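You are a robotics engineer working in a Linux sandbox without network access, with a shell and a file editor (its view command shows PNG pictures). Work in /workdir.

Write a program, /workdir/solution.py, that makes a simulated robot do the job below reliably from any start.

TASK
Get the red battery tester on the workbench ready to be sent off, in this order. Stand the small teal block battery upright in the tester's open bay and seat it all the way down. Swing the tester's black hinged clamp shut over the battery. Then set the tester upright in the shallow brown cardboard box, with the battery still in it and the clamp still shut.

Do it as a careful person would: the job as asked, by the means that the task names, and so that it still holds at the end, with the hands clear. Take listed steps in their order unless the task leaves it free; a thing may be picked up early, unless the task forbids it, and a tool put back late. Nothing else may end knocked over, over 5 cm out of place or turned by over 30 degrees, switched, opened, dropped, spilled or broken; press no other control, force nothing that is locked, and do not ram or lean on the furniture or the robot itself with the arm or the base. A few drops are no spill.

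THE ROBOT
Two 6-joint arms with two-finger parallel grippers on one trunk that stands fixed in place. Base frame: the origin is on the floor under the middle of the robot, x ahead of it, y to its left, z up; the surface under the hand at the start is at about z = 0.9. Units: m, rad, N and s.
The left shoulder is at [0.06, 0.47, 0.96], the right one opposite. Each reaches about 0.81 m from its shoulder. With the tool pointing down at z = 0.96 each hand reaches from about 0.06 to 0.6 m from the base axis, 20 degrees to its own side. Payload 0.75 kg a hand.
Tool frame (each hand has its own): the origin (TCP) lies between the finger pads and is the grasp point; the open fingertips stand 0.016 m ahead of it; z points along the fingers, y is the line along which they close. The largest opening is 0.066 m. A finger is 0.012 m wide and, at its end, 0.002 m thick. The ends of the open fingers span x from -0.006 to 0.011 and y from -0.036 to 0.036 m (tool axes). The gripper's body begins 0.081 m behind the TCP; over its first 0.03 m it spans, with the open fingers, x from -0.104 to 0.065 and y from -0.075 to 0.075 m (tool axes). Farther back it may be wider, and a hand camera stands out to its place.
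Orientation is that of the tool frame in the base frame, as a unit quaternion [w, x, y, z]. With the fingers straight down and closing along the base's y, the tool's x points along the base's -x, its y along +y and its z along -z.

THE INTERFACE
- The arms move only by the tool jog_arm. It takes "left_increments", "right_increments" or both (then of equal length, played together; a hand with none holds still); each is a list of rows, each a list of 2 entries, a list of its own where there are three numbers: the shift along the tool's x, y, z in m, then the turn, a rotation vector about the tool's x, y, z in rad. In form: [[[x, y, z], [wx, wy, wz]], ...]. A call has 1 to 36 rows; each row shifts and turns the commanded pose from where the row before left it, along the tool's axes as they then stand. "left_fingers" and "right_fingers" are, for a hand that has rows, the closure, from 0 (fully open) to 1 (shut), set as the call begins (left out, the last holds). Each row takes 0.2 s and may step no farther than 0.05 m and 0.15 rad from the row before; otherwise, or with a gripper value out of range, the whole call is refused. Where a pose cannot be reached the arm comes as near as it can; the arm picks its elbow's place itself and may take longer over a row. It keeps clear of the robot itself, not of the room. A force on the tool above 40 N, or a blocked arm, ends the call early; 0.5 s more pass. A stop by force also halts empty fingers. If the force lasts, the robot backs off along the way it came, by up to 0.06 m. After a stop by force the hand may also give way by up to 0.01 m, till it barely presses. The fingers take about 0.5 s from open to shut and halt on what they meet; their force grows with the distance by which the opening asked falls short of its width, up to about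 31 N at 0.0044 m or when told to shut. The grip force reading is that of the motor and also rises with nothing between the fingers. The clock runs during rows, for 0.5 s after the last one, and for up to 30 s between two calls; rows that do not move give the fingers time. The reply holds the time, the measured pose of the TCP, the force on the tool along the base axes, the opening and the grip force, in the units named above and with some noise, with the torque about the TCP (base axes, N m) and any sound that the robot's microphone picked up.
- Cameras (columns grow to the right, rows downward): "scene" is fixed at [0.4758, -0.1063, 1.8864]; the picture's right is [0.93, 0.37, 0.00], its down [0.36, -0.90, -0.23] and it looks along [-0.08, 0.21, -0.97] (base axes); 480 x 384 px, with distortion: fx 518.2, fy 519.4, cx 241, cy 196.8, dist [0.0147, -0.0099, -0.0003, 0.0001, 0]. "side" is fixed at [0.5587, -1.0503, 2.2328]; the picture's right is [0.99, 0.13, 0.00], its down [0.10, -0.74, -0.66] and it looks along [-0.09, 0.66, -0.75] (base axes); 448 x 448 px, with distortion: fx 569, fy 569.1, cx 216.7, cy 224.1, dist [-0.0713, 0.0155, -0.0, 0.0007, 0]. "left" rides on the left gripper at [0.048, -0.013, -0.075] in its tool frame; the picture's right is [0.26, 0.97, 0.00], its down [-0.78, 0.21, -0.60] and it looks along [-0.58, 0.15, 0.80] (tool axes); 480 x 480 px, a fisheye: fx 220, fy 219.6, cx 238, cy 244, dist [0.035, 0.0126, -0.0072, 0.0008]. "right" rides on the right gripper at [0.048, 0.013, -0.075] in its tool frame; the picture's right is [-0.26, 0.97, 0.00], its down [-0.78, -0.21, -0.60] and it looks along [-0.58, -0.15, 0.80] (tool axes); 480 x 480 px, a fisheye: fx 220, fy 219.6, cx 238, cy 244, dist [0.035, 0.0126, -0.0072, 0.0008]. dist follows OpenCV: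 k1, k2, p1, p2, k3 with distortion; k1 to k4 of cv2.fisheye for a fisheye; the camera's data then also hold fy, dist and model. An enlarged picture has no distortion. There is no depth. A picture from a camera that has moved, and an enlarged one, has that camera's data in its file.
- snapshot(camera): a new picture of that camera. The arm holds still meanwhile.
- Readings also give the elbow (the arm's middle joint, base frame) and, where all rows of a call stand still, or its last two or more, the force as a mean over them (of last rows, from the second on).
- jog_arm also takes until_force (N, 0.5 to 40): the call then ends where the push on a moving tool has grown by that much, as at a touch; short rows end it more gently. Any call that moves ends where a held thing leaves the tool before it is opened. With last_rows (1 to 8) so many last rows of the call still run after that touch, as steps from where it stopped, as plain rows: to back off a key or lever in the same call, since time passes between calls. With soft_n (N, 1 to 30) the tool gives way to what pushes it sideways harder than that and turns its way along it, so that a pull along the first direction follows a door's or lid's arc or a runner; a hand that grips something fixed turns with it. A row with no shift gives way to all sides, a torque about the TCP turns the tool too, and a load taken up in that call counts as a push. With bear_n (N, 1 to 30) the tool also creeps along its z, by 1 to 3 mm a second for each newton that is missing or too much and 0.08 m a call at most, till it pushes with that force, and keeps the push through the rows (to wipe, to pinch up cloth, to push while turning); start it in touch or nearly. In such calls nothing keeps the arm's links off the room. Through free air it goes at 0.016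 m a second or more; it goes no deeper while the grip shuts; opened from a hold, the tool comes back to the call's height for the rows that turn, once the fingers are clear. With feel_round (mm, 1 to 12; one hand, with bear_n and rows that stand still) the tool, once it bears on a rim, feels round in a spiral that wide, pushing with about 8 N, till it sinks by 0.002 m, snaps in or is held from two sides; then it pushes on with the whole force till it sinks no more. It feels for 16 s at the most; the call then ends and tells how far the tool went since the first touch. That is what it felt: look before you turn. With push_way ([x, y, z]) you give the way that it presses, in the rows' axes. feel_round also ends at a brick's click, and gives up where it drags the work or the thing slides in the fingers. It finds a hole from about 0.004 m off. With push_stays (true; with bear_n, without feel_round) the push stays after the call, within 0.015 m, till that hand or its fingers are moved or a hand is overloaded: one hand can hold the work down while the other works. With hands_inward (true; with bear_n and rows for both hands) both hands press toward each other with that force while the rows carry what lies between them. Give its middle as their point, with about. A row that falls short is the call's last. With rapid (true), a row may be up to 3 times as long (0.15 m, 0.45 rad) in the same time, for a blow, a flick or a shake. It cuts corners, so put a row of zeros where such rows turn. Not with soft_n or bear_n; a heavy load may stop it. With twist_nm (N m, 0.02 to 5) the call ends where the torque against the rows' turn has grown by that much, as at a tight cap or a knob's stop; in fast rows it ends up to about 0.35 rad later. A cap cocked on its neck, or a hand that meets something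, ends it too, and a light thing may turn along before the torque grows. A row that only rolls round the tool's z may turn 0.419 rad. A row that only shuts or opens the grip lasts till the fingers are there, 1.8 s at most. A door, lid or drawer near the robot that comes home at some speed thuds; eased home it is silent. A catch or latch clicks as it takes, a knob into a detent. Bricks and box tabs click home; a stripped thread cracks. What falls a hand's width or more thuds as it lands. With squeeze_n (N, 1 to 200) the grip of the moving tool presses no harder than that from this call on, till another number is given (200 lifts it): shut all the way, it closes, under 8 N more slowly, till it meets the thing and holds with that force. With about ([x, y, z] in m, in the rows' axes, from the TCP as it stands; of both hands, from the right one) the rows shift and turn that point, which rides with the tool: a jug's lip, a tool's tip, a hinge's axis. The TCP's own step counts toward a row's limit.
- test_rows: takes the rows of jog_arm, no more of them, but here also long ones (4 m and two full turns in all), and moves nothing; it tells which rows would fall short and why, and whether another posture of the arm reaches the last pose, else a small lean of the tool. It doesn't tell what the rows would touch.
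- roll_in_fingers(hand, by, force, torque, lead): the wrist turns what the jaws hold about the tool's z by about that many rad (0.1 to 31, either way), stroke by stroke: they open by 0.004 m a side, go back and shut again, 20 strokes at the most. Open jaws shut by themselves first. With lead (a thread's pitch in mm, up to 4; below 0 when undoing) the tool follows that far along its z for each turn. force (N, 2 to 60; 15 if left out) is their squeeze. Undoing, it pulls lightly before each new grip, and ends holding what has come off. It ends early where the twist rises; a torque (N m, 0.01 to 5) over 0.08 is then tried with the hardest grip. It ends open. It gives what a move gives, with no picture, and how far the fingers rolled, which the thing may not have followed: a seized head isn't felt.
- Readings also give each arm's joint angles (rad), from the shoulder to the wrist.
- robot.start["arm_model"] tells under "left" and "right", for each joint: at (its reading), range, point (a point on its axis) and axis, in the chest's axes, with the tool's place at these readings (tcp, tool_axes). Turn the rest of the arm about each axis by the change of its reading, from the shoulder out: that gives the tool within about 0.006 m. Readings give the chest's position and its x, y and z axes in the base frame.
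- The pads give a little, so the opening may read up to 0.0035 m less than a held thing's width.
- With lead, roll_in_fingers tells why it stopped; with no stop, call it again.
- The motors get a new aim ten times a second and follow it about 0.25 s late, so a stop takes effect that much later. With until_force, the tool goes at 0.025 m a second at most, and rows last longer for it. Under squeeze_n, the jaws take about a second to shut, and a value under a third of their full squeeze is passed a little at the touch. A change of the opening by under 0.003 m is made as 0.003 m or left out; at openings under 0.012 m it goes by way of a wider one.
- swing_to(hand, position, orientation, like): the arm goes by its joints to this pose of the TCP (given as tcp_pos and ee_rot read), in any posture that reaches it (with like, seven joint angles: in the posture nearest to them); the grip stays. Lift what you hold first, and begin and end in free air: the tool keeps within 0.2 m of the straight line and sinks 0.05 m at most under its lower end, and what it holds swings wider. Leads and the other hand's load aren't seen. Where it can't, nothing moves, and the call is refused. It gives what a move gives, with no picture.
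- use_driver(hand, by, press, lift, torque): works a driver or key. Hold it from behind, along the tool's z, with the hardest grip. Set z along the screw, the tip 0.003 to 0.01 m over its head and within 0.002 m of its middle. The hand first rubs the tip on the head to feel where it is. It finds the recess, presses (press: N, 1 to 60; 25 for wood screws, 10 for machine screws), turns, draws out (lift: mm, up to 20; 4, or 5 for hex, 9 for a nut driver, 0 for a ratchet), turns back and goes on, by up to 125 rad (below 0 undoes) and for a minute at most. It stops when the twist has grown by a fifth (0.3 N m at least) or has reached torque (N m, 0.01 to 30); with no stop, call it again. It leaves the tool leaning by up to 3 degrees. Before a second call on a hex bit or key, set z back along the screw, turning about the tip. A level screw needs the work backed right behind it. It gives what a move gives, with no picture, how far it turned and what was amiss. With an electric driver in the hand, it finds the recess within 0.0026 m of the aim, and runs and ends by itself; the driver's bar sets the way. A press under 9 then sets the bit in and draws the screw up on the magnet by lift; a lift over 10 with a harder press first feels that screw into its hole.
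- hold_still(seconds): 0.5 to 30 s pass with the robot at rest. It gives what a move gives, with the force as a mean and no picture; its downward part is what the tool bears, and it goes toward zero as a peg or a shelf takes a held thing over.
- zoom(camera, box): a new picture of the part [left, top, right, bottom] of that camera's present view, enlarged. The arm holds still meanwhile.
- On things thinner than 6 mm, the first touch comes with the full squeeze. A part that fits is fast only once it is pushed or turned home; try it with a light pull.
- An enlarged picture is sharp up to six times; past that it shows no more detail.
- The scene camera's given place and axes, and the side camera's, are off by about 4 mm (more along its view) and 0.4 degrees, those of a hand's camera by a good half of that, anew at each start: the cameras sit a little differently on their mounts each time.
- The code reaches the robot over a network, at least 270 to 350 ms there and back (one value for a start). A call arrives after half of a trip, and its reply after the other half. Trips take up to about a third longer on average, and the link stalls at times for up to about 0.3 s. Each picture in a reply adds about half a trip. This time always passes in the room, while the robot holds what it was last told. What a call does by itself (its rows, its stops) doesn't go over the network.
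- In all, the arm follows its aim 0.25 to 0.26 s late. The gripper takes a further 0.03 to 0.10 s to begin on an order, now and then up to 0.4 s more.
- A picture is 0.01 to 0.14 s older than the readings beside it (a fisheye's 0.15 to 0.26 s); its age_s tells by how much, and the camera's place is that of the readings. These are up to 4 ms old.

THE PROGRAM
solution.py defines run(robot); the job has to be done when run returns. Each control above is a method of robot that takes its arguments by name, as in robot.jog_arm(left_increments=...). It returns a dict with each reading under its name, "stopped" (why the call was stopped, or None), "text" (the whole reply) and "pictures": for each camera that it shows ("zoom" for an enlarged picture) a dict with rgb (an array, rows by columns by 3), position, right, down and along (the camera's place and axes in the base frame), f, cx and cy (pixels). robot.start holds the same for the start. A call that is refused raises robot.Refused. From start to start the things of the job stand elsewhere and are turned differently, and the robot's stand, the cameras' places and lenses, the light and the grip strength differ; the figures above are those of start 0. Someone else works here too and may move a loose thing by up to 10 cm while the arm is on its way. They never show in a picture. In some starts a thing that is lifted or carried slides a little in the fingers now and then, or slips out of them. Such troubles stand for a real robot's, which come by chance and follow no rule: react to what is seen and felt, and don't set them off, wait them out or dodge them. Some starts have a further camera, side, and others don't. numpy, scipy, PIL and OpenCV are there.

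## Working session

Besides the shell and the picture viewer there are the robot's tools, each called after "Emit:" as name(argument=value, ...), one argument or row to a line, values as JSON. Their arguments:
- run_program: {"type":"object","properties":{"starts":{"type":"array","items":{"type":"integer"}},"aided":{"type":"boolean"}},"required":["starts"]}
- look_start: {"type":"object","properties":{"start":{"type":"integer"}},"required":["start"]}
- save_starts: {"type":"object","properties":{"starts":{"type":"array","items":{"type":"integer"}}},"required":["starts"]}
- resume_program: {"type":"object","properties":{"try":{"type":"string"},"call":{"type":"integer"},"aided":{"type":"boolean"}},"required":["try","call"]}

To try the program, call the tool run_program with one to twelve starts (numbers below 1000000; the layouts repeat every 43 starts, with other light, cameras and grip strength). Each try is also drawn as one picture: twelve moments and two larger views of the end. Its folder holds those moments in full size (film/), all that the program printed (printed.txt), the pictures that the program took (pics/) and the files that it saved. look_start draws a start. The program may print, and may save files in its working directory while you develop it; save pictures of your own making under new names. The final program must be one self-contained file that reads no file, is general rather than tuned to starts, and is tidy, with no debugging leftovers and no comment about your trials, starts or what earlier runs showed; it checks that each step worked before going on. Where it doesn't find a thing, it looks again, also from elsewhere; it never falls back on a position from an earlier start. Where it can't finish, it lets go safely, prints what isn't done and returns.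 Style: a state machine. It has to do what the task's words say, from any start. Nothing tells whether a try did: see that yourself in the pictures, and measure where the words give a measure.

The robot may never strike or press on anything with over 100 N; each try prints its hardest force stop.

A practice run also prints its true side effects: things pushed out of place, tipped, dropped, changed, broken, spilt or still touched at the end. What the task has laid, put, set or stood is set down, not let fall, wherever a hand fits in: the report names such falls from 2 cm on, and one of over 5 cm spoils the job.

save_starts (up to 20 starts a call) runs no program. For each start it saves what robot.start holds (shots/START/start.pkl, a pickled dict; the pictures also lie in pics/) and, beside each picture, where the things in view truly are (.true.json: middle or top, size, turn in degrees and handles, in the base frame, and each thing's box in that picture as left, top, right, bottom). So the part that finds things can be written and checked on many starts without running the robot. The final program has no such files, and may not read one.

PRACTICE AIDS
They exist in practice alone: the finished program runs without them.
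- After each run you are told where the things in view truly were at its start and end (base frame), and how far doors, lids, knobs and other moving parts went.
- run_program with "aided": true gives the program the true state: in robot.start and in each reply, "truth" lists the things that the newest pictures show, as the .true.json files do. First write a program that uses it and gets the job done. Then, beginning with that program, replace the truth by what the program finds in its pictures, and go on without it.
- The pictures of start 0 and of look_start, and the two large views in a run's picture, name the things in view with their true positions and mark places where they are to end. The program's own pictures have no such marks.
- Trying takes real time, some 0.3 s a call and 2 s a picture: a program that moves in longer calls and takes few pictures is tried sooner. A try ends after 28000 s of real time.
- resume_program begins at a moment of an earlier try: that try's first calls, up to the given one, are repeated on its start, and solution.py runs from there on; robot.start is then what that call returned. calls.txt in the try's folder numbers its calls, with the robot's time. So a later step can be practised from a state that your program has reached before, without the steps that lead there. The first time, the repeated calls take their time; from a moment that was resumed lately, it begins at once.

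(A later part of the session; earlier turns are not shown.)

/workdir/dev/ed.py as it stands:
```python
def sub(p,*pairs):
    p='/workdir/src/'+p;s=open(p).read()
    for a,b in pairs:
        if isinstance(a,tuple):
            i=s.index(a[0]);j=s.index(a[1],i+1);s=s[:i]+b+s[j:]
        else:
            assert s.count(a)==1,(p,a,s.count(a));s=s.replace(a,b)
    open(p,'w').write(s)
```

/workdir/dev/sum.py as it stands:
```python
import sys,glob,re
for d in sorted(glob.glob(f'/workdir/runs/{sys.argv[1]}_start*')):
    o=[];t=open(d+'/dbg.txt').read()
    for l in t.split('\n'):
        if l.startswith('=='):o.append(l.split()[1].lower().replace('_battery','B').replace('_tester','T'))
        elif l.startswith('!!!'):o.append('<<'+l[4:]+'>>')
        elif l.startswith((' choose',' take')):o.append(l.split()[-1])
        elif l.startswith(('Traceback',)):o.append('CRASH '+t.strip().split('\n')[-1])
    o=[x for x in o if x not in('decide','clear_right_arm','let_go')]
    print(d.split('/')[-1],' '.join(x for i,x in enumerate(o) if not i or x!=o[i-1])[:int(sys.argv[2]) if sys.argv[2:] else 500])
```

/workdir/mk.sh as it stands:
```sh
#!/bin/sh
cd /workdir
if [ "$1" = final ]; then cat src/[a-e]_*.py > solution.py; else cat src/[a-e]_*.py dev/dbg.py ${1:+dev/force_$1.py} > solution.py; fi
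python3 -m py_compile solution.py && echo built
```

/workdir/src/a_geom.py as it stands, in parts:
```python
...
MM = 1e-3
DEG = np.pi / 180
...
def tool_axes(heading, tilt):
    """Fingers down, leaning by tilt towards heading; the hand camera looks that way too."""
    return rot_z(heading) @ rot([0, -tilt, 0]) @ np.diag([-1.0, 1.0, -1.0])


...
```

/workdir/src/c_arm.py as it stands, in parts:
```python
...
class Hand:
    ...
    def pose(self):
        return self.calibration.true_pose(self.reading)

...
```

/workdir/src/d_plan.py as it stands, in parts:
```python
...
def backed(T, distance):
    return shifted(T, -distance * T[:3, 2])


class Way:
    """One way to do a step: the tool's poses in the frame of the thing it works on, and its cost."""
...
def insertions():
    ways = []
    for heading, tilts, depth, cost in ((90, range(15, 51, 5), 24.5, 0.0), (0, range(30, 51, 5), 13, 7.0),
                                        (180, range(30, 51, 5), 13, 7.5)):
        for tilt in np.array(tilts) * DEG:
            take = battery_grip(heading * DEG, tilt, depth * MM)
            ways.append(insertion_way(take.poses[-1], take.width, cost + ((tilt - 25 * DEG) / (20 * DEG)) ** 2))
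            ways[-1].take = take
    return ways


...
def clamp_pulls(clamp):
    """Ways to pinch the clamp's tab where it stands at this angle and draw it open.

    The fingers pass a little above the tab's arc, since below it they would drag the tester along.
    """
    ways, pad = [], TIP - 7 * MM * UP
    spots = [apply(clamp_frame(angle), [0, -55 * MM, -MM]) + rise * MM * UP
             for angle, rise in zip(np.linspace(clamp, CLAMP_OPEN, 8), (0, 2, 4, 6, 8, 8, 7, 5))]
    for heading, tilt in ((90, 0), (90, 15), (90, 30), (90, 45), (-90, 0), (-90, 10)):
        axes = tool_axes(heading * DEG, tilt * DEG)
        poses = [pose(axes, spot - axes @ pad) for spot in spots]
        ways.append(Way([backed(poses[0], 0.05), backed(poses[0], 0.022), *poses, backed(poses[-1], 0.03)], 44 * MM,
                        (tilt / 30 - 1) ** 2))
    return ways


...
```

```bash
cd /workdir; python3 dev/sum.py 041 900; for s in 3026 3 21 3012; do echo $s; grep -A16 "== OPEN_CLAMP" runs/041_start$s/dbg.txt | grep -E "op20|op44/0" | tail -4 | cut -c1-200; done
```

```text
041_start21 survey <<FORCED shut>> shut_clamp h180t45 inspect open_clamp h90t30 inspect takeB h90t25 seatB inspect shut_clamp h180t45 inspect shift h90t-0 inspect takeT h-90t50P boxT inspect withdraw
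041_start3 survey <<FORCED shut>> shut_clamp h20t45 inspect open_clamp h90t45 inspect takeB h90t30 seatB inspect shut_clamp h20t45 inspect shift h90t25 inspect takeT h-90t47P boxT inspect withdraw
041_start3012 survey shift h-90t47P inspect <<FORCED shut>> shut_clamp h-0t45 inspect <<the tester has moved>> survey shift h90t20 inspect takeB h90t25 seatB inspect shut_clamp h-0t30 inspect takeT h-90t47P boxT inspect withdraw
041_start3026 survey shift h90t30 <<FORCED shut>> shut_clamp h-20t45 inspect open_clamp h-90t10 inspect <<the clamp has not opened>> survey open_clamp h-90t10 inspect takeB h-0t30 seatB inspect shut_clamp h-0t30 inspect shift h-90t-0 inspect takeT h-90t47P boxT inspect withdraw
3026
   .80 t177 n8 p[420 226 144] e[1 -1 -3] q[-7 -3]5 s118 F7 op20/3 t[425 178 39]54/0 a[585 181 24]-76/0 cl74  
   .81 t180 n10 p[388 249 150] e[-1 0 0] q[27 -1]5 s147 F17 op20/2 t[405 194 41]56/1 a[585 181 24]-76/0 cl92  
   .82 t182 n4 p[388 249 150] e[-1 1 -0] q[25 1]4 s147 F3 op44/0 t[405 195 39]56/0 a[585 181 24]-76/0 cl93  
   .83 t185 n8 p[381 254 212] e[0 -0 3] q[23 9]2 s113 F9 op44/0 t[405 195 39]56/0 a[585 181 24]-76/0 cl93  
3
   .30 t62 n8 p[524 155 93] e[2 -1 1] q[-3 0]6 s115 F10 op20/3 t[526 190 39]-84/0 a[390 203 24]133/0 cl-0  
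   .31 t67 n21 p[596 163 149] e[-3 -0 -0] q[-6 -0]11 s46 F18 op20/2 t[549 193 39]-84/0 a[390 203 24]133/0 cl88  
   .32 t69 n4 p[597 163 149] e[-2 -0 0] q[-3 -4]10 s46 F13 op44/0 t[549 193 39]-84/0 a[390 203 24]133/0 cl88  
   .33 t72 n8 p[564 160 188] e[2 -0 -6] q[45 -11]14 s46 F12 op44/0 t[549 193 39]-84/0 a[390 203 24]133/0 cl88  
21
   .32 t71 n8 p[452 182 92] e[-0 -1 -1] q[2 -13]8 s82 F7 op20/2 t[469 151 39]153/0 a[576 254 24]-59/0 cl-0  
   .33 t76 n22 p[418 116 151] e[1 3 2] q[-6 -8]5 s57 F6 op20/3 t[461 140 39]153/0 a[576 254 24]-59/0 cl98  
   .34 t78 n4 p[418 114 150] e[0 0 0] q[-2 -9]5 s57 F7 op44/0 t[461 140 39]153/0 a[576 254 24]-59/0 cl99  
   .35 t81 n8 p[427 136 204] e[-1 -0 1] q[-13 23]15 s33 F26 op44/0 t[461 140 39]153/0 a[576 254 24]-59/0 cl99  
3012
```

```bash
cd /workdir; grep -A16 "== OPEN_CLAMP" runs/041_start3026/dbg.txt | head -18 | cut -c1-200;  grep -B22 -A8 "tester has moved" runs/041_start3012/dbg.txt | cut -c1-220
```

```text
== OPEN_CLAMP T(464,151,0.0 y54 l0.0) B(591,182,0.0 y-76 l0.0) cl0 loadedFalse dq[0 -0 0 -1 -1 -1] off[-1 -2 1]
 choose h-90t10
   search_tester #44 0.84 0.84 291 (464,149,0.5 y54 l0.1)
   .45 t96 n14 p[479 184 145] e[-0 2 3] q[-7 6]7 s58 F23 op44/0 t[460 150 39]55/0 a[585 181 24]-76/0 cl-0  
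   refit_tester #46 0.95 0.95 277 (464,150,0.8 y55 l0.5)
   .47 t99 n6 p[484 179 114] e[0 0 -1] q[-2 -15]9 s66 F7 op44/0 t[460 150 39]55/0 a[585 181 24]-76/0 cl-0  
   refit_tester #48 0.94 0.94 254 (465,151,0.8 y54 l0.3)
   .49 t101 n5 p[486 176 93] e[-1 0 -0] q[1 -19]18 s71 F5 op44/0 t[460 150 39]55/0 a[585 181 24]-76/0 cl-0  
   .50 t106 n8 p[486 175 91] e[-1 -0 -3] q[2 -13]10 s72 F9 op20/4 t[460 150 39]55/0 a[585 181 24]-76/0 cl-0  
   .51 t111 n22 p[423 222 150] e[-0 1 1] q[31 -8]7 s111 F21 op20/5 t[425 177 42]56/3 a[585 181 24]-76/0 cl76  
   .52 t113 n4 p[423 222 150] e[-1 1 1] q[31 -7]6 s111 F1 op44/0 t[425 177 39]55/0 a[585 181 24]-76/0 cl75  
   .53 t116 n8 p[416 226 213] e[-0 -1 3] q[17 7]8 s81 F9 op44/0 t[425 177 39]55/0 a[585 181 24]-76/0 cl75  
== INSPECT T(464,150,0.0 y55 l0.0) B(591,182,0.0 y-76 l0.0) cl115 loadedFalse dq[0 0 -0 -1 -1 -1] off[-1 -2 -0]
   .54 t119 n12 p[478 249 189] e[1 3 -0] q[-10 9]9 s60 F20 op66/0 t[425 177 39]55/0 a[585 181 24]-76/0 cl75  
   refit_tester #55 0.73 0.73 293 (428,177,-1.4 y54 l0.1)
   clamp_angle 75 0.72
   fit_tester #55 0.72 0.72 306 (428,177,-1.4 y54 l0.1)
--
   fit_tester #45 0.93 0.93 444 (393,248,1.9 y16 l0.8)
   clamp_angle 114 0.86
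   fit_tester #45 0.93 0.93 444 (393,248,1.9 y16 l0.8)
== DECIDE T(395,247,0.0 y16 l0.0) B(533,218,0.0 y-148 l0.0) cl115 loadedFalse dq[1 -0 0 -4 1 -2] off[-0 1 -1]
!!! FORCED shut
== SHUT_CLAMP T(395,247,0.0 y16 l0.0) B(533,218,0.0 y-148 l0.0) cl115 loadedFalse dq[1 -0 0 -4 1 -2] off[-0 1 -1]
 choose h-0t45
   .46 t99 n13 p[373 309 173] e[-2 -1 3] q[12 -4]11 s236 F15 op66/0 t[397 240 39]16/0 a[536 210 24]-145/0 cl115  
   refit_tester #47 0.79 0.79 220 (395,247,-1.3 y15 l0.2)
   .48 t103 n8 p[410 318 133] e[1 -1 -3] q[-14 -6]10 s246 F8 op66/0 t[461 270 39]20/0 a[536 210 24]-145/0 cl115  
   .49 t105 n7 p[418 288 138] e[0 1 -1] q[-9 9]5 s222 F16 op66/0 t[461 270 39]20/0 a[536 210 24]-145/0 cl115  
   .50 t107 n6 p[425 263 137] e[-0 1 1] q[-13 12]8 s205 F16 op66/0 t[461 270 39]20/0 a[536 210 24]-145/0 cl115  
   .51 t110 n6 p[430 241 124] e[0 -2 1] q[-11 8]7 s195 F16 op66/0 t[461 270 39]20/0 a[536 210 24]-145/0 cl115  
   .52 t111 n5 p[395 236 175] e[-1 2 1] q[13 18]8 s182 F10 op66/0 t[461 270 39]20/0 a[536 210 24]-145/0 cl115  
== INSPECT T(395,247,0.0 y15 l0.0) B(533,218,0.0 y-148 l0.0) cl0 loadedFalse dq[1 0 0 -4 1 -2] off[-1 1 0]
   .53 t113 n5 p[335 239 190] e[1 -1 1] q[15 14]10 s179 F9 op66/0 t[461 270 39]20/0 a[536 210 24]-145/0 cl115  
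   refit_tester #54 0.40 0.40 167 (441,270,1.3 y20 l0.9)
   search_tester #54 0.92 0.92 388 (461,277,1.5 y20 l0.3)
   clamp_angle 115 0.89
   fit_tester #54 0.89 0.89 416 (461,277,1.4 y20 l0.3)
   clamp_angle 115 0.88
   fit_tester #54 0.89 0.89 416 (461,277,1.4 y20 l0.3)
!!! the tester has moved
== LET_GO T(460,277,0.0 y20 l0.0) B(533,218,0.0 y-148 l0.0) cl115 loadedFalse dq[1 0 0 -4 1 -2] off[-1 1 -0]
== SURVEY T(460,277,0.0 y20 l0.0) B(533,218,0.0 y-148 l0.0) cl115 loadedFalse dq[1 0 0 -4 1 -2] off[-1 1 -0]
   .55 t118 n8 p[366 261 277] e[1 0 -3] q[-16 18]8 s54 F20 op66/0 t[461 270 39]20/0 a[536 210 24]-145/0 cl115  
   .57 t122 n8 p[365 262 282] e[-1 1 2] q[18 -4]4 s70 F21 op66/0 t[461 270 39]20/0 a[536 210 24]-145/0 cl115  
   search_tester #59 0.93 0.93 447 (458,277,0.8 y20 l0.1)
   search_tester #60 0.90 0.90 428 (460,277,0.3 y20 l0.1)
   search_tester #56 0.90 0.90 427 (458,276,0.7 y20 l1.0)
   search_tester #58 0.92 0.92 417 (456,276,1.3 y20 l1.4)
```

```bash
cd /workdir/dev; cat > /tmp/e.py <<'EOF'
from ed import sub
sub('d_plan.py',
('''since below it they would drag the tester along.''','''and at last turn with it, so as not to drag the tester along.'''),
('''the tab's arc, and at last''','''the tab's arc and at last'''),
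(('''    for heading, tilt in ((90, 0), (90, 15), (90, 30), (90, 45), (-90, 0), (-90, 10)):''','''    return ways'''),
'''    for (side, tilt), turn in itertools.product(((1, 0), (1, 15), (1, 30), (1, 45), (-1, 0), (-1, 10)), (0, 20, 40)):
        tilts = tilt - side * turn * np.clip(np.linspace(-0.75, 1, 8), 0, 1)
        turned = [tool_axes(side * 90 * DEG, angle * DEG) for angle in tilts]
        poses = [pose(axes, spot - axes @ pad) for axes, spot in zip(turned, spots)]
        ways.append(Way([backed(poses[0], 0.05), backed(poses[0], 0.022), *poses, backed(poses[-1], 0.03)], 44 * MM,
                        (tilt / 30 - 1) ** 2 + (40 - turn) / 15))
'''))
EOF
python3 - < /tmp/e.py; cd ..; grep -A18 "^def clamp_pulls" src/d_plan.py; ./mk.sh clamp
```

```text
def clamp_pulls(clamp):
    """Ways to pinch the clamp's tab where it stands at this angle and draw it open.

    The fingers pass a little above the tab's arc and at last turn with it, so as not to drag the tester along.
    """
    ways, pad = [], TIP - 7 * MM * UP
    spots = [apply(clamp_frame(angle), [0, -55 * MM, -MM]) + rise * MM * UP
             for angle, rise in zip(np.linspace(clamp, CLAMP_OPEN, 8), (0, 2, 4, 6, 8, 8, 7, 5))]
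    for (side, tilt), turn in itertools.product(((1, 0), (1, 15), (1, 30), (1, 45), (-1, 0), (-1, 10)), (0, 20, 40)):
        tilts = tilt - side * turn * np.clip(np.linspace(-0.75, 1, 8), 0, 1)
        turned = [tool_axes(side * 90 * DEG, angle * DEG) for angle in tilts]
        poses = [pose(axes, spot - axes @ pad) for axes, spot in zip(turned, spots)]
        ways.append(Way([backed(poses[0], 0.05), backed(poses[0], 0.022), *poses, backed(poses[-1], 0.03)], 44 * MM,
                        (tilt / 30 - 1) ** 2 + (40 - turn) / 15))
    return ways


# ---------------------------------------------------------------- planning

built
```

Emit:
run_program(
  starts=[3026,3,21,28,14],
  aided=true,
)

```text
start 3026: the program ran to its end; ended at 312 s after 162 calls; force stops 0; side effects: none; picture: runs/042_start3026/film.png
truly, at the start (base frame, m): block battery middle [0.612, 0.244, 0.924], turned -68.0 degrees; battery tester bay top [0.459, 0.192, 0.93], turned -35.0 degrees; battery tester contact clamp middle [0.426, 0.215, 1.016], turned to 115.0 degrees (shut 0.0, open 115.0); battery tester middle [0.46, 0.15, 0.939], turned 55.0 degrees; ornament box top [0.5, -0.1, 0.904], turned -180.0 degrees; empty can middle [0.4, -0.5, 0.961], turned -90.0 degrees; pool water tester read button middle [0.537, 0.4, 0.943], slid to -0.0 (shut 0.0, open 0.004); battery tester test button middle [0.498, 0.165, 0.938], slid to -0.0 (shut 0.0, open 0.004); pool water tester light cap middle [0.637, 0.4, 0.973], turned to -0.0 degrees (shut 0.0, open 110.0); pool water tester middle [0.6, 0.4, 0.922], turned -90.0 degrees; test vial middle [0.68, 0.28, 0.931], turned -180.0 degrees; battery drawer middle [0.497, 0.3, 0.742], slid to 0.0 (shut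 0.0, open 0.4)
truly, at the end (base frame, m): block battery middle [0.434, -0.065, 0.958], turned 54.0 degrees; battery tester bay top [0.432, -0.063, 0.934], turned -39.0 degrees; battery tester contact clamp middle [0.436, -0.067, 0.988], turned to 1.0 degrees (shut 0.0, open 115.0); battery tester middle [0.43, -0.106, 0.943], turned 51.0 degrees; ornament box top [0.5, -0.1, 0.904], turned -180.0 degrees; empty can middle [0.4, -0.5, 0.961], turned -90.0 degrees; pool water tester read button middle [0.537, 0.4, 0.943], slid to -0.0 (shut 0.0, open 0.004); battery tester test button middle [0.468, -0.093, 0.942], slid to -0.0 (shut 0.0, open 0.004)
truly, parts that move: battery tester contact clamp turns from 0 (shut) to 115 (open) degrees: 115 at the start, -0 to 115 on the way, 1 at the end; pool water tester read button slides from 0 (shut) to 4 (open) mm: -0 at the start, -0 to -0 on the way, -0 at the end; battery tester test button slides from 0 (shut) to 4 (open) mm: -0 at the start, -0 to -0 on the way, -0 at the end; pool water tester light cap turns from 0 (shut) to 110 (open) degrees: -0 at the start, -0 to -0 on the way, -0 at the end; battery drawer slides from 0 (shut) to 400 (open) mm: 0 at the start, 0 to 0 on the way, 0 at the end; pool test drawer slides from 0 (shut) to 400 (open) mm: 0 at the start, 0 to 0 on the way, 0 at the end; date label printer power switch turns from 0 (shut) to 36 (open) degrees: -0 at the start, -0 to -0 on the way, -0 at the end; date label printer print button slides from 0 (shut) to 4 (open) mm: -0 at the start, -0 to -0 on the way, -0 at the end
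Done.

start 3: the program ran to its end; ended at 287 s after 151 calls; force stops 0; side effects: none; picture: runs/042_start3/film.png
truly, at the start (base frame, m): block battery middle [0.39, 0.203, 0.924], turned 133.0 degrees; battery tester bay top [0.554, 0.16, 0.93], turned -174.0 degrees; battery tester contact clamp middle [0.594, 0.164, 1.016], turned to 115.0 degrees (shut 0.0, open 115.0); battery tester middle [0.526, 0.191, 0.939], turned -84.0 degrees; ornament box top [0.5, -0.05, 0.904], turned -180.0 degrees; empty can middle [0.4, -0.45, 0.961], turned -90.0 degrees; battery tester test button middle [0.508, 0.155, 0.938], slid to -0.0 (shut 0.0, open 0.004); pool water tester read button middle [0.537, 0.45, 0.943], slid to -0.0 (shut 0.0, open 0.004); ornament box middle [0.5, -0.05, 0.93], turned -180.0 degrees
truly, at the end (base frame, m): block battery middle [0.568, -0.023, 0.958], turned 61.0 degrees; battery tester bay top [0.571, -0.024, 0.934], turned -29.0 degrees; battery tester contact clamp middle [0.575, -0.026, 0.988], turned to 1.2 degrees (shut 0.0, open 115.0); battery tester middle [0.576, -0.066, 0.943], turned 61.0 degrees; ornament box top [0.5, -0.05, 0.904], turned 180.0 degrees; empty can middle [0.4, -0.45, 0.961], turned -90.0 degrees; ornament box middle [0.5, -0.05, 0.93], turned 180.0 degrees; pool water tester read button middle [0.537, 0.45, 0.943], slid to -0.0 (shut 0.0, open 0.004)
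truly, parts that move: battery tester contact clamp turns from 0 (shut) to 115 (open) degrees: 115 at the start, -0 to 115 on the way, 1.2 at the end; battery tester test button slides from 0 (shut) to 4 (open) mm: -0 at the start, -0 to -0 on the way, -0 at the end; pool water tester read button slides from 0 (shut) to 4 (open) mm: -0 at the start, -0 to -0 on the way, -0 at the end; pool water tester light cap turns from 0 (shut) to 110 (open) degrees: -0 at the start, -0 to -0 on the way, -0 at the end; battery drawer slides from 0 (shut) to 400 (open) mm: 0 at the start, 0 to 0 on the way, 0 at the end; date label printer power switch turns from 0 (shut) to 36 (open) degrees: -0 at the start, -0 to -0 on the way, -0 at the end; pool test drawer slides from 0 (shut) to 400 (open) mm: 0 at the start, 0 to 0 on the way, 0 at the end; date label printer print button slides from 0 (shut) to 4 (open) mm: -0 at the start, -0 to -0 on the way, -0 at the end
Done.

start 21: the program ran to its end; ended at 267 s after 140 calls; force stops 0; side effects: none; picture: runs/042_start21/film.png
truly, at the start (base frame, m): block battery middle [0.576, 0.254, 0.924], turned -59.0 degrees; battery tester bay top [0.426, 0.145, 0.93], turned 63.0 degrees; battery tester contact clamp middle [0.408, 0.109, 1.016], turned to 115.0 degrees (shut 0.0, open 115.0); battery tester middle [0.468, 0.152, 0.939], turned 153.0 degrees; ornament box top [0.5, -0.1, 0.904], turned -180.0 degrees; empty can middle [0.4, -0.5, 0.961], turned -90.0 degrees; battery tester test button middle [0.448, 0.187, 0.938], slid to -0.0 (shut 0.0, open 0.004); pool water tester read button middle [0.537, 0.4, 0.943], slid to -0.0 (shut 0.0, open 0.004); pool water tester middle [0.6, 0.4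, 0.922], turned -90.0 degrees; pool water tester light cap middle [0.637, 0.4, 0.973], turned to -0.0 degrees (shut 0.0, open 110.0); test vial middle [0.68, 0.28, 0.931], turned -180.0 degrees; battery drawer middle [0.497, 0.3, 0.742], slid to 0.0 (shut 0.0, open 0.4)
truly, at the end (base frame, m): block battery middle [0.408, -0.081, 0.958], turned 49.0 degrees; battery tester bay top [0.409, -0.081, 0.934], turned -42.0 degrees; battery tester contact clamp middle [0.413, -0.084, 0.988], turned to 1.1 degrees (shut 0.0, open 115.0); battery tester middle [0.405, -0.123, 0.943], turned 48.0 degrees; ornament box top [0.5, -0.1, 0.904], turned -180.0 degrees; empty can middle [0.4, -0.5, 0.961], turned -90.0 degrees; pool water tester read button middle [0.537, 0.4, 0.943], slid to -0.0 (shut 0.0, open 0.004); battery tester test button middle [0.444, -0.112, 0.942], slid to -0.0 (shut 0.0, open 0.004); ornament box middle [0.5, -0.1, 0.93], turned -180.0 degrees
truly, parts that move: battery tester contact clamp turns from 0 (shut) to 115 (open) degrees: 115 at the start, -0 to 115 on the way, 1.1 at the end; battery tester test button slides from 0 (shut) to 4 (open) mm: -0 at the start, -0 to -0 on the way, -0 at the end; pool water tester read button slides from 0 (shut) to 4 (open) mm: -0 at the start, -0 to -0 on the way, -0 at the end; pool water tester light cap turns from 0 (shut) to 110 (open) degrees: -0 at the start, -0 to -0 on the way, -0 at the end; battery drawer slides from 0 (shut) to 400 (open) mm: 0 at the start, 0 to 0 on the way, 0 at the end; pool test drawer slides from 0 (shut) to 400 (open) mm: 0 at the start, 0 to 0 on the way, 0 at the end; date label printer power switch turns from 0 (shut) to 36 (open) degrees: -0 at the start, -0 to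 -0 on the way, -0 at the end; date label printer print button slides from 0 (shut) to 4 (open) mm: -0 at the start, -0 to -0 on the way, -0 at the end
Done.

start 28: the program ran to its end; ended at 521 s after 237 calls; force stops 0; side effects: none; picture: runs/042_start28/film.png
truly, at the start (base frame, m): block battery middle [0.501, 0.135, 0.924], turned 95.0 degrees; battery tester bay top [0.65, 0.138, 0.93], turned -105.0 degrees; battery tester contact clamp middle [0.661, 0.177, 1.016], turned to 115.0 degrees (shut 0.0, open 115.0); battery tester middle [0.611, 0.123, 0.939], turned -15.0 degrees; ornament box top [0.574, -0.125, 0.904], turned -6.0 degrees; empty can middle [0.45, -0.55, 0.961], turned -90.0 degrees; pool water tester read button middle [0.587, 0.35, 0.943], slid to -0.0 (shut 0.0, open 0.004); battery tester test button middle [0.638, 0.093, 0.938], slid to -0.0 (shut 0.0, open 0.004)
truly, at the end (base frame, m): block battery middle [0.506, 0.167, 0.924], turned 30.0 degrees; battery tester bay top [0.732, 0.104, 0.93], turned -96.0 degrees; battery tester contact clamp middle [0.736, 0.144, 1.016], turned to 115.0 degrees (shut 0.0, open 115.0); battery tester middle [0.695, 0.083, 0.939], turned -6.0 degrees; ornament box top [0.574, -0.125, 0.904], turned -6.0 degrees; empty can middle [0.45, -0.55, 0.961], turned -90.0 degrees; pool water tester read button middle [0.587, 0.35, 0.943], slid to -0.0 (shut 0.0, open 0.004)
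truly, parts that move: battery tester contact clamp turns from 0 (shut) to 115 (open) degrees: 115 at the start, 115 to 115 on the way, 115 at the end; pool water tester read button slides from 0 (shut) to 4 (open) mm: -0 at the start, -0 to -0 on the way, -0 at the end; battery tester test button slides from 0 (shut) to 4 (open) mm: -0 at the start, -0 to -0 on the way, -0 at the end; pool water tester light cap turns from 0 (shut) to 110 (open) degrees: -0 at the start, -0 to -0 on the way, -0 at the end; battery drawer slides from 0 (shut) to 400 (open) mm: 0 at the start, 0 to 0 on the way, 0 at the end; pool test drawer slides from 0 (shut) to 400 (open) mm: 0 at the start, 0 to 0 on the way, 0 at the end
Not done: seating the battery in the bay; shutting the clamp; setting the tester in the box

start 14: the program ran to its end; ended at 418 s after 212 calls; force stops 0; side effects: none; picture: runs/042_start14/film.png
truly, at the start (base frame, m): block battery middle [0.416, 0.291, 0.924], turned -84.0 degrees; battery tester bay top [0.605, 0.266, 0.93], turned -69.0 degrees; battery tester contact clamp middle [0.591, 0.304, 1.016], turned to 115.0 degrees (shut 0.0, open 115.0); battery tester middle [0.582, 0.231, 0.939], turned 21.0 degrees; ornament box top [0.49, -0.024, 0.904], turned -4.0 degrees; empty can middle [0.45, -0.45, 0.961], turned -90.0 degrees; battery tester test button middle [0.622, 0.222, 0.938], slid to -0.0 (shut 0.0, open 0.004); pool water tester read button middle [0.587, 0.45, 0.943], slid to -0.0 (shut 0.0, open 0.004); ornament box middle [0.49, -0.024, 0.93], turned -4.0 degrees; pool water tester middle [0.65, 0.45, 0.922], turned -90.0 degrees; pool water tester light cap middle [0.687, 0.45, 0.973], turned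 to -0.0 degrees (shut 0.0, open 110.0)
truly, at the end (base frame, m): block battery middle [0.44, -0.038, 0.958], turned -3.0 degrees; battery tester bay top [0.441, -0.039, 0.934], turned -93.0 degrees; battery tester contact clamp middle [0.441, -0.044, 0.988], turned to 1.1 degrees (shut 0.0, open 115.0); battery tester middle [0.406, -0.062, 0.943], turned -3.0 degrees; ornament box top [0.49, -0.024, 0.904], turned -4.0 degrees; empty can middle [0.45, -0.45, 0.961], turned -90.0 degrees; battery tester test button middle [0.439, -0.086, 0.942], slid to -0.0 (shut 0.0, open 0.004); ornament box middle [0.49, -0.024, 0.93], turned -4.0 degrees; pool water tester read button middle [0.587, 0.45, 0.943], slid to -0.0 (shut 0.0, open 0.004)
truly, parts that move: battery tester contact clamp turns from 0 (shut) to 115 (open) degrees: 115 at the start, -0 to 115 on the way, 1.1 at the end; battery tester test button slides from 0 (shut) to 4 (open) mm: -0 at the start, -0 to -0 on the way, -0 at the end; pool water tester read button slides from 0 (shut) to 4 (open) mm: -0 at the start, -0 to -0 on the way, -0 at the end; pool water tester light cap turns from 0 (shut) to 110 (open) degrees: -0 at the start, -0 to -0 on the way, -0 at the end; battery drawer slides from 0 (shut) to 400 (open) mm: 0 at the start, 0 to 0 on the way, 0 at the end; pool test drawer slides from 0 (shut) to 400 (open) mm: 0 at the start, 0 to 0 on the way, 0 at the end; date label printer print button slides from 0 (shut) to 4 (open) mm: -0 at the start, -0 to -0 on the way, -0 at the end
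Done.
```

```bash
cd /workdir; python3 dev/sum.py 042 1200; for s in 3026 3 21 14; do echo $s; grep -A16 "== OPEN_CLAMP" runs/042_start$s/dbg.txt | grep -E "op20|op44/0" | tail -4 | cut -c1-200; done; grep -E "^==|^!!!|^ take|^ put|^ choose" runs/042_start28/dbg.txt | head -30 | cut -c1-200; grep -E "^   \." runs/042_start28/dbg.txt | head -40 | cut -c1-170
```

```text
042_start14 survey <<FORCED shut>> shut_clamp h-0t45 inspect shift h-90t20 inspect open_clamp h-90t50 inspect shift h-90t50P <<the arm stopped short (stopped in row 7 (left hand): the held thing left the tool; the commanded pose is now the measured one)>> survey open_clamp h-90t50 inspect shift h-90t50P inspect takeB h90t25 seatB inspect shut_clamp h180t15 inspect takeT h-90t47P boxT inspect withdraw
042_start21 survey <<FORCED shut>> shut_clamp h180t45 inspect open_clamp h90t25 inspect takeB h90t25 seatB inspect shut_clamp h180t45 inspect shift h90t-0 inspect takeT h-90t50P boxT inspect withdraw
042_start28 survey shift h90t-30 <<no clear way for the hand>> survey shift h-0t45W <<the tester has been moved>> survey <<the tester is hard to get at>> survey shift h90t-20 <<FORCED shut>> shut_clamp <<no way to do the step from here>> survey takeB <<no way to do the step from here>> survey takeB <<no way to do the step from here>> survey takeB <<no way to do the step from here>> survey takeB <<no way to do the step from here>> survey takeB <<no way to do the step from here>> survey takeB <<no way to do the step from here>> survey takeB <<no way to do the step from here>> survey takeB <<no way to do the step from here>> withdraw
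042_start3 survey <<FORCED shut>> shut_clamp h20t45 inspect open_clamp h90t45 inspect takeB h90t30 seatB inspect shut_clamp h20t45 <<the tester is not seen standing where it was>> survey shut_clamp h20t45 inspect shift h90t20 inspect takeT h-90t53P boxT inspect withdraw
042_start3026 survey shift h90t30 <<FORCED shut>> shut_clamp h-20t45 inspect open_clamp h-90t50 inspect takeB h-0t30 seatB inspect shut_clamp h-20t45 inspect shift h-90t-0 inspect takeT h-90t50P boxT inspect withdraw
3026
   .53 t108 n8 p[486 176 90] e[-1 -1 -3] q[-7 -1]6 s73 F9 op20/6 t[460 150 39]55/0 a[582 183 24]-76/0 cl-0  
   .54 t114 n24 p[418 227 149] e[-0 2 0] q[25 -3]13 s252 F15 op20/4 t[450 164 40]56/1 a[582 183 24]-76/0 cl104  
   .55 t116 n4 p[418 227 149] e[-1 2 0] q[22 3]5 s254 F2 op44/0 t[449 164 39]56/0 a[582 183 24]-76/0 cl106  
   .56 t119 n8 p[389 248 196] e[2 -1 5] q[23 7]9 s250 F10 op44/0 t[449 164 39]56/0 a[582 183 24]-76/0 cl106  
3
   .30 t64 n8 p[523 155 93] e[1 -1 0] q[-4 1]7 s116 F14 op20/3 t[526 190 39]-84/0 a[390 203 24]133/0 cl0  
   .31 t69 n21 p[598 163 150] e[-1 -0 1] q[-6 -1]11 s46 F27 op20/3 t[545 193 39]-84/0 a[390 203 24]133/0 cl94  
   .32 t71 n4 p[599 163 150] e[-0 -1 1] q[-4 -4]8 s46 F5 op44/0 t[545 193 39]-84/0 a[390 203 24]133/0 cl94  
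   .33 t74 n8 p[564 160 185] e[1 0 -10] q[46 -8]8 s47 F9 op44/0 t[545 193 39]-84/0 a[390 203 24]133/0 cl94  
21
   .34 t77 n8 p[452 183 91] e[-1 -1 -2] q[-2 -7]7 s93 F8 op20/4 t[468 152 39]153/0 a[576 254 24]-59/0 cl-0  
   .35 t82 n22 p[418 112 151] e[2 0 1] q[1 -0]6 s50 F25 op20/4 t[458 130 42]153/3 a[576 254 24]-59/0 cl100  
   .36 t84 n4 p[418 111 153] e[2 -1 3] q[1 -8]7 s49 F23 op44/0 t[457 130 39]153/0 a[576 254 24]-59/0 cl103  
   .37 t86 n8 p[426 131 208] e[-1 0 -1] q[-8 10]5 s24 F26 op44/0 t[457 130 39]153/0 a[576 254 24]-59/0 cl103  
14
   .105 t216 n8 p[540 275 91] e[-0 0 -2] q[2 14]7 s67 F13 op20/3 t[517 259 39]37/0 a[416 291 24]-84/0 cl-0  
   .106 t222 n24 p[492 342 152] e[2 1 3] q[42 -3]13 s201 F16 op20/2 t[514 270 42]38/3 a[416 291 24]-84/0 cl114  
   .107 t224 n4 p[491 343 154] e[1 1 6] q[35 -0]6 s201 F13 op44/0 t[513 270 39]37/0 a[416 291 24]-84/0 cl115  
   .108 t226 n8 p[467 373 199] e[-1 -1 2] q[30 16]3 s194 F9 op44/0 t[513 270 39]37/0 a[416 291 24]-84/0 cl115  
== CLEAR_RIGHT_ARM TNone BNone cl115 loadedFalse dq[0 0 0 0 0 0] off[0 0 0]
== SURVEY TNone BNone cl115 loadedFalse dq[0 0 0 0 0 0] off[0 0 0]
== DECIDE T(618,119,0.0 y-14 l0.0) B(507,134,0.0 y97 l0.0) cl115 loadedFalse dq[-0 -0 -0 2 -1 1] off[2 1 -0]
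== SHIFT T(618,119,0.0 y-14 l0.0) B(507,134,0.0 y97 l0.0) cl115 loadedFalse dq[-0 -0 -0 2 -1 1] off[2 1 -0]
 take battery h90t-30
 put (507,164,0.0 y45 l0.0)
!!! no clear way for the hand
== LET_GO T(618,119,0.0 y-14 l0.0) B(507,130,0.0 y96 l0.0) cl115 loadedFalse dq[-0 -0 -0 2 -1 1] off[2 1 -5]
 put (507,130,0.0 y96 l0.0)
== SURVEY T(618,119,0.0 y-14 l0.0) B(507,130,0.0 y96 l0.0) cl115 loadedFalse dq[-0 -0 -0 2 -1 1] off[2 1 -5]
== DECIDE T(619,120,0.0 y-14 l0.0) B(510,134,0.0 y96 l0.0) cl115 loadedFalse dq[-1 0 -0 2 -1 1] off[2 1 -0]
== SHIFT T(619,120,0.0 y-14 l0.0) B(510,134,0.0 y96 l0.0) cl115 loadedFalse dq[-1 0 -0 2 -1 1] off[2 1 -0]
 take tester h-0t45W
!!! the tester has been moved
== LET_GO T(619,120,0.0 y-14 l0.0) B(510,134,0.0 y96 l0.0) cl115 loadedFalse dq[-1 0 -0 2 -1 1] off[2 1 -0]
== SURVEY T(619,120,0.0 y-14 l0.0) B(510,134,0.0 y96 l0.0) cl115 loadedFalse dq[-1 0 -0 2 -1 1] off[2 1 -0]
== DECIDE T(703,80,0.0 y-6 l0.0) B(508,135,0.0 y95 l0.0) cl115 loadedFalse dq[-1 -0 -0 3 -2 0] off[1 -0 -0]
!!! the tester is hard to get at
== LET_GO T(703,80,0.0 y-6 l0.0) B(508,135,0.0 y95 l0.0) cl115 loadedFalse dq[-1 -0 -0 3 -2 0] off[1 -0 -0]
== SURVEY T(703,80,0.0 y-6 l0.0) B(508,135,0.0 y95 l0.0) cl115 loadedFalse dq[-1 -0 -0 3 -2 0] off[1 -0 -0]
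== DECIDE T(704,81,0.0 y-6 l0.0) B(511,133,0.0 y96 l0.0) cl115 loadedFalse dq[-1 -0 -0 3 -2 -0] off[-1 -2 1]
== SHIFT T(704,81,0.0 y-6 l0.0) B(511,133,0.0 y96 l0.0) cl115 loadedFalse dq[-1 -0 -0 3 -2 -0] off[-1 -2 1]
 take battery h90t-20
 put (511,163,0.0 y30 l0.0)
== DECIDE T(704,81,0.0 y-6 l0.0) B(512,165,0.0 y32 l0.0) cl115 loadedFalse dq[-1 -0 -0 3 -2 -0] off[-1 -2 -3]
!!! FORCED shut
== SHUT_CLAMP T(704,81,0.0 y-6 l0.0) B(512,165,0.0 y32 l0.0) cl115 loadedFalse dq[-1 -0 -0 3 -2 -0] off[-1 -2 -3]
!!! no way to do the step from here
== LET_GO T(704,81,0.0 y-6 l0.0) B(512,165,0.0 y32 l0.0) cl115 loadedFalse dq[-1 -0 -0 3 -2 -0] off[-1 -2 -3]
== SURVEY T(704,81,0.0 y-6 l0.0) B(512,165,0.0 y32 l0.0) cl115 loadedFalse dq[-1 -0 -0 3 -2 -0] off[-1 -2 -3]
   .1 t2 n7 p[305 190 277] e[1 -2 -3] q[-8 8]6 s55 F20 op66/0 t[611 123 39]-15/0 a[501 135 24]95/0 cl115  
   .3 t5 n8 p[302 193 283] e[-2 1 3] q[19 -6]6 s72 F23 op66/0 t[611 123 39]-15/0 a[501 135 24]95/0 cl115  
   .7 t12 n12 p[568 184 183] e[1 0 -6] q[-13 20]8 s51 F15 op66/0 t[611 123 39]-15/0 a[501 135 24]95/0 cl115  
   .10 t20 n9 p[402 84 261] e[1 1 3] q[24 -9]11 s116 F21 op66/0 t[611 123 39]-15/0 a[501 135 24]95/0 cl115  
   .12 t26 n8 p[486 147 152] e[-0 -3 -3] q[-8 13]6 s64 F25 op66/0 t[611 123 39]-15/0 a[501 135 24]95/0 cl115  
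   .16 t39 n26 p[474 130 77] e[1 1 0] q[32 -13]9 s97 F23 op50/0 t[611 123 39]-15/0 a[501 135 24]95/0 cl115  
   .18 t41 n5 p[487 126 53] e[-0 -2 -0] q[-2 1]4 s97 F11 op50/0 t[611 123 39]-15/0 a[501 135 24]95/0 cl115  
   .19 t42 n1 p[487 128 52] e[-1 0 -1] q[3 7]4 s97 F17 op50/0 t[611 123 39]-15/0 a[501 135 24]95/0 cl115  
   .21 t45 n4 p[498 129 36] e[-0 0 2] q[-4 1]12 s95 F19 op50/0 t[611 123 39]-15/0 a[501 135 24]95/0 cl115  
   .22 t48 n8 p[500 128 36] e[2 -1 3] q[-5 4]4 s96 F9 op25/33 t[611 123 39]-15/0 a[503 134 25]95/1 cl115  
   .24 t50 n4 p[498 130 47] e[-2 1 -4] q[39 -1]8 s90 F10 op25/33 t[611 123 39]-15/0 a[501 136 35]95/1 cl115  
   .25 t51 n1 p[500 128 52] e[-0 0 1] q[36 -15]13 s91 F23 op25/33 t[611 123 39]-15/0 a[502 135 40]95/1 cl115  
   .27 t53 n4 p[500 128 67] e[1 -0 -0] q[36 4]3 s87 F10 op25/33 t[611 123 39]-15/0 a[503 134 55]95/1 cl115  
   .28 t55 n3 p[499 130 52] e[0 1 1] q[-4 -6]6 s92 F4 op25/33 t[611 123 39]-15/0 a[502 136 40]95/1 cl115  
   .30 t57 n2 p[498 130 48] e[-1 0 -1] q[-4 -5]6 s92 F4 op25/32 t[611 123 39]-15/0 a[501 136 36]96/0 cl115  
   .31 t58 n2 p[499 129 43] e[0 -0 -0] q[-1 -9]7 s93 F10 op25/33 t[611 123 39]-15/0 a[501 136 32]95/1 cl115  
   .32 t59 n2 p[499 129 41] e[0 -1 2] q[-3 -11]5 s94 F9 op25/33 t[611 123 39]-15/0 a[502 135 29]95/1 cl115  
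   .33 t60 n2 p[498 130 37] e[-0 0 -1] q[-3 -8]3 s97 F8 op25/33 t[611 123 39]-15/0 a[501 136 25]95/1 cl115  
   .34 t62 n2 p[499 129 36] e[-0 -0 3] q[-9 -9]7 s97 F11 op25/33 t[611 123 39]-15/0 a[501 136 24]95/1 cl115  
   .35 t63 n4 p[498 129 31] e[-0 -0 -1] q[-0 -9]4 s97 F8 op50/0 t[611 123 39]-15/0 a[502 136 24]95/0 cl115  
   .36 t66 n8 p[474 128 85] e[1 2 1] q[32 8]4 s94 F11 op50/0 t[611 123 39]-15/0 a[502 136 24]95/0 cl115  
   .37 t74 n36 p[365 260 276] e[-0 -1 -4] q[-23 45]108 s57 F24 op66/0 t[611 123 39]-15/0 a[502 136 24]95/0 cl115  
   .38 t76 n2 p[364 261 281] e[-1 0 1] q[-8 10]5 s52 F25 op66/0 t[611 123 39]-15/0 a[502 136 24]95/0 cl115  
   .40 t79 n8 p[364 262 283] e[-1 1 3] q[18 -4]2 s69 F15 op66/0 t[611 123 39]-15/0 a[502 136 24]95/0 cl115  
   .44 t86 n11 p[567 163 184] e[0 -2 -5] q[-3 2]10 s39 F19 op66/0 t[611 123 39]-15/0 a[502 136 24]95/0 cl115  
   .47 t94 n12 p[339 11 260] e[-0 1 2] q[-2 12]6 s82 F20 op66/0 t[611 123 39]-15/0 a[502 136 24]95/0 cl115  
   .49 t100 n10 p[485 131 152] e[0 -1 -3] q[-2 4]4 s37 F28 op66/0 t[611 123 39]-15/0 a[502 136 24]95/0 cl115  
   .52 t105 n10 p[642 173 124] e[0 2 -1] q[0 -17]11 s57 F8 op66/0 t[695 83 39]-6/0 a[502 136 24]95/0 cl115  
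   .55 t112 n8 p[605 177 165] e[1 0 -1] q[41 -23]17 s70 F24 op66/0 t[695 83 39]-6/0 a[502 136 24]95/0 cl115  
   .56 t116 n15 p[243 154 284] e[-1 5 4] q[14 19]13 s58 F12 op66/0 t[695 83 39]-6/0 a[502 136 24]95/0 cl115  
   .58 t120 n8 p[243 149 281] e[-1 -0 1] q[16 -2]8 s71 F21 op66/0 t[695 83 39]-6/0 a[502 136 24]95/0 cl115  
   .62 t128 n15 p[595 123 156] e[2 0 -9] q[-0 1]11 s48 F25 op66/0 t[695 83 39]-6/0 a[502 136 24]95/0 cl115  
   .65 t135 n10 p[399 86 261] e[0 3 3] q[23 -7]9 s122 F19 op66/0 t[695 83 39]-6/0 a[502 136 24]95/0 cl115  
   .67 t141 n8 p[486 148 152] e[-0 -2 -3] q[-4 6]1 s63 F25 op66/0 t[695 83 39]-6/0 a[502 136 24]95/0 cl115  
   .70 t146 n13 p[711 234 123] e[1 -1 -2] q[6 -10]19 s22 F34 op66/0 t[695 83 39]-6/0 a[502 136 24]95/0 cl115  
   .72 t151 n8 p[674 236 162] e[1 2 -4] q[43 -18]11 s38 F30 op66/0 t[695 83 39]-6/0 a[502 136 24]95/0 cl115  
   .73 t156 n16 p[302 196 286] e[-2 4 6] q[19 9]5 s58 F9 op66/0 t[695 83 39]-6/0 a[502 136 24]95/0 cl115  
   .75 t159 n8 p[304 192 280] e[-0 0 0] q[20 -10]5 s72 F18 op66/0 t[695 83 39]-6/0 a[502 136 24]95/0 cl115  
   .79 t166 n14 p[637 188 157] e[1 1 -7] q[-2 4]11 s56 F25 op66/0 t[695 83 39]-6/0 a[502 136 24]95/0 cl115  
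   .82 t174 n15 p[338 8 258] e[-1 -0 0] q[-6 10]2 s82 F22 op66/0 t[695 83 39]-6/0 a[502 136 24]95/0 cl115  
```

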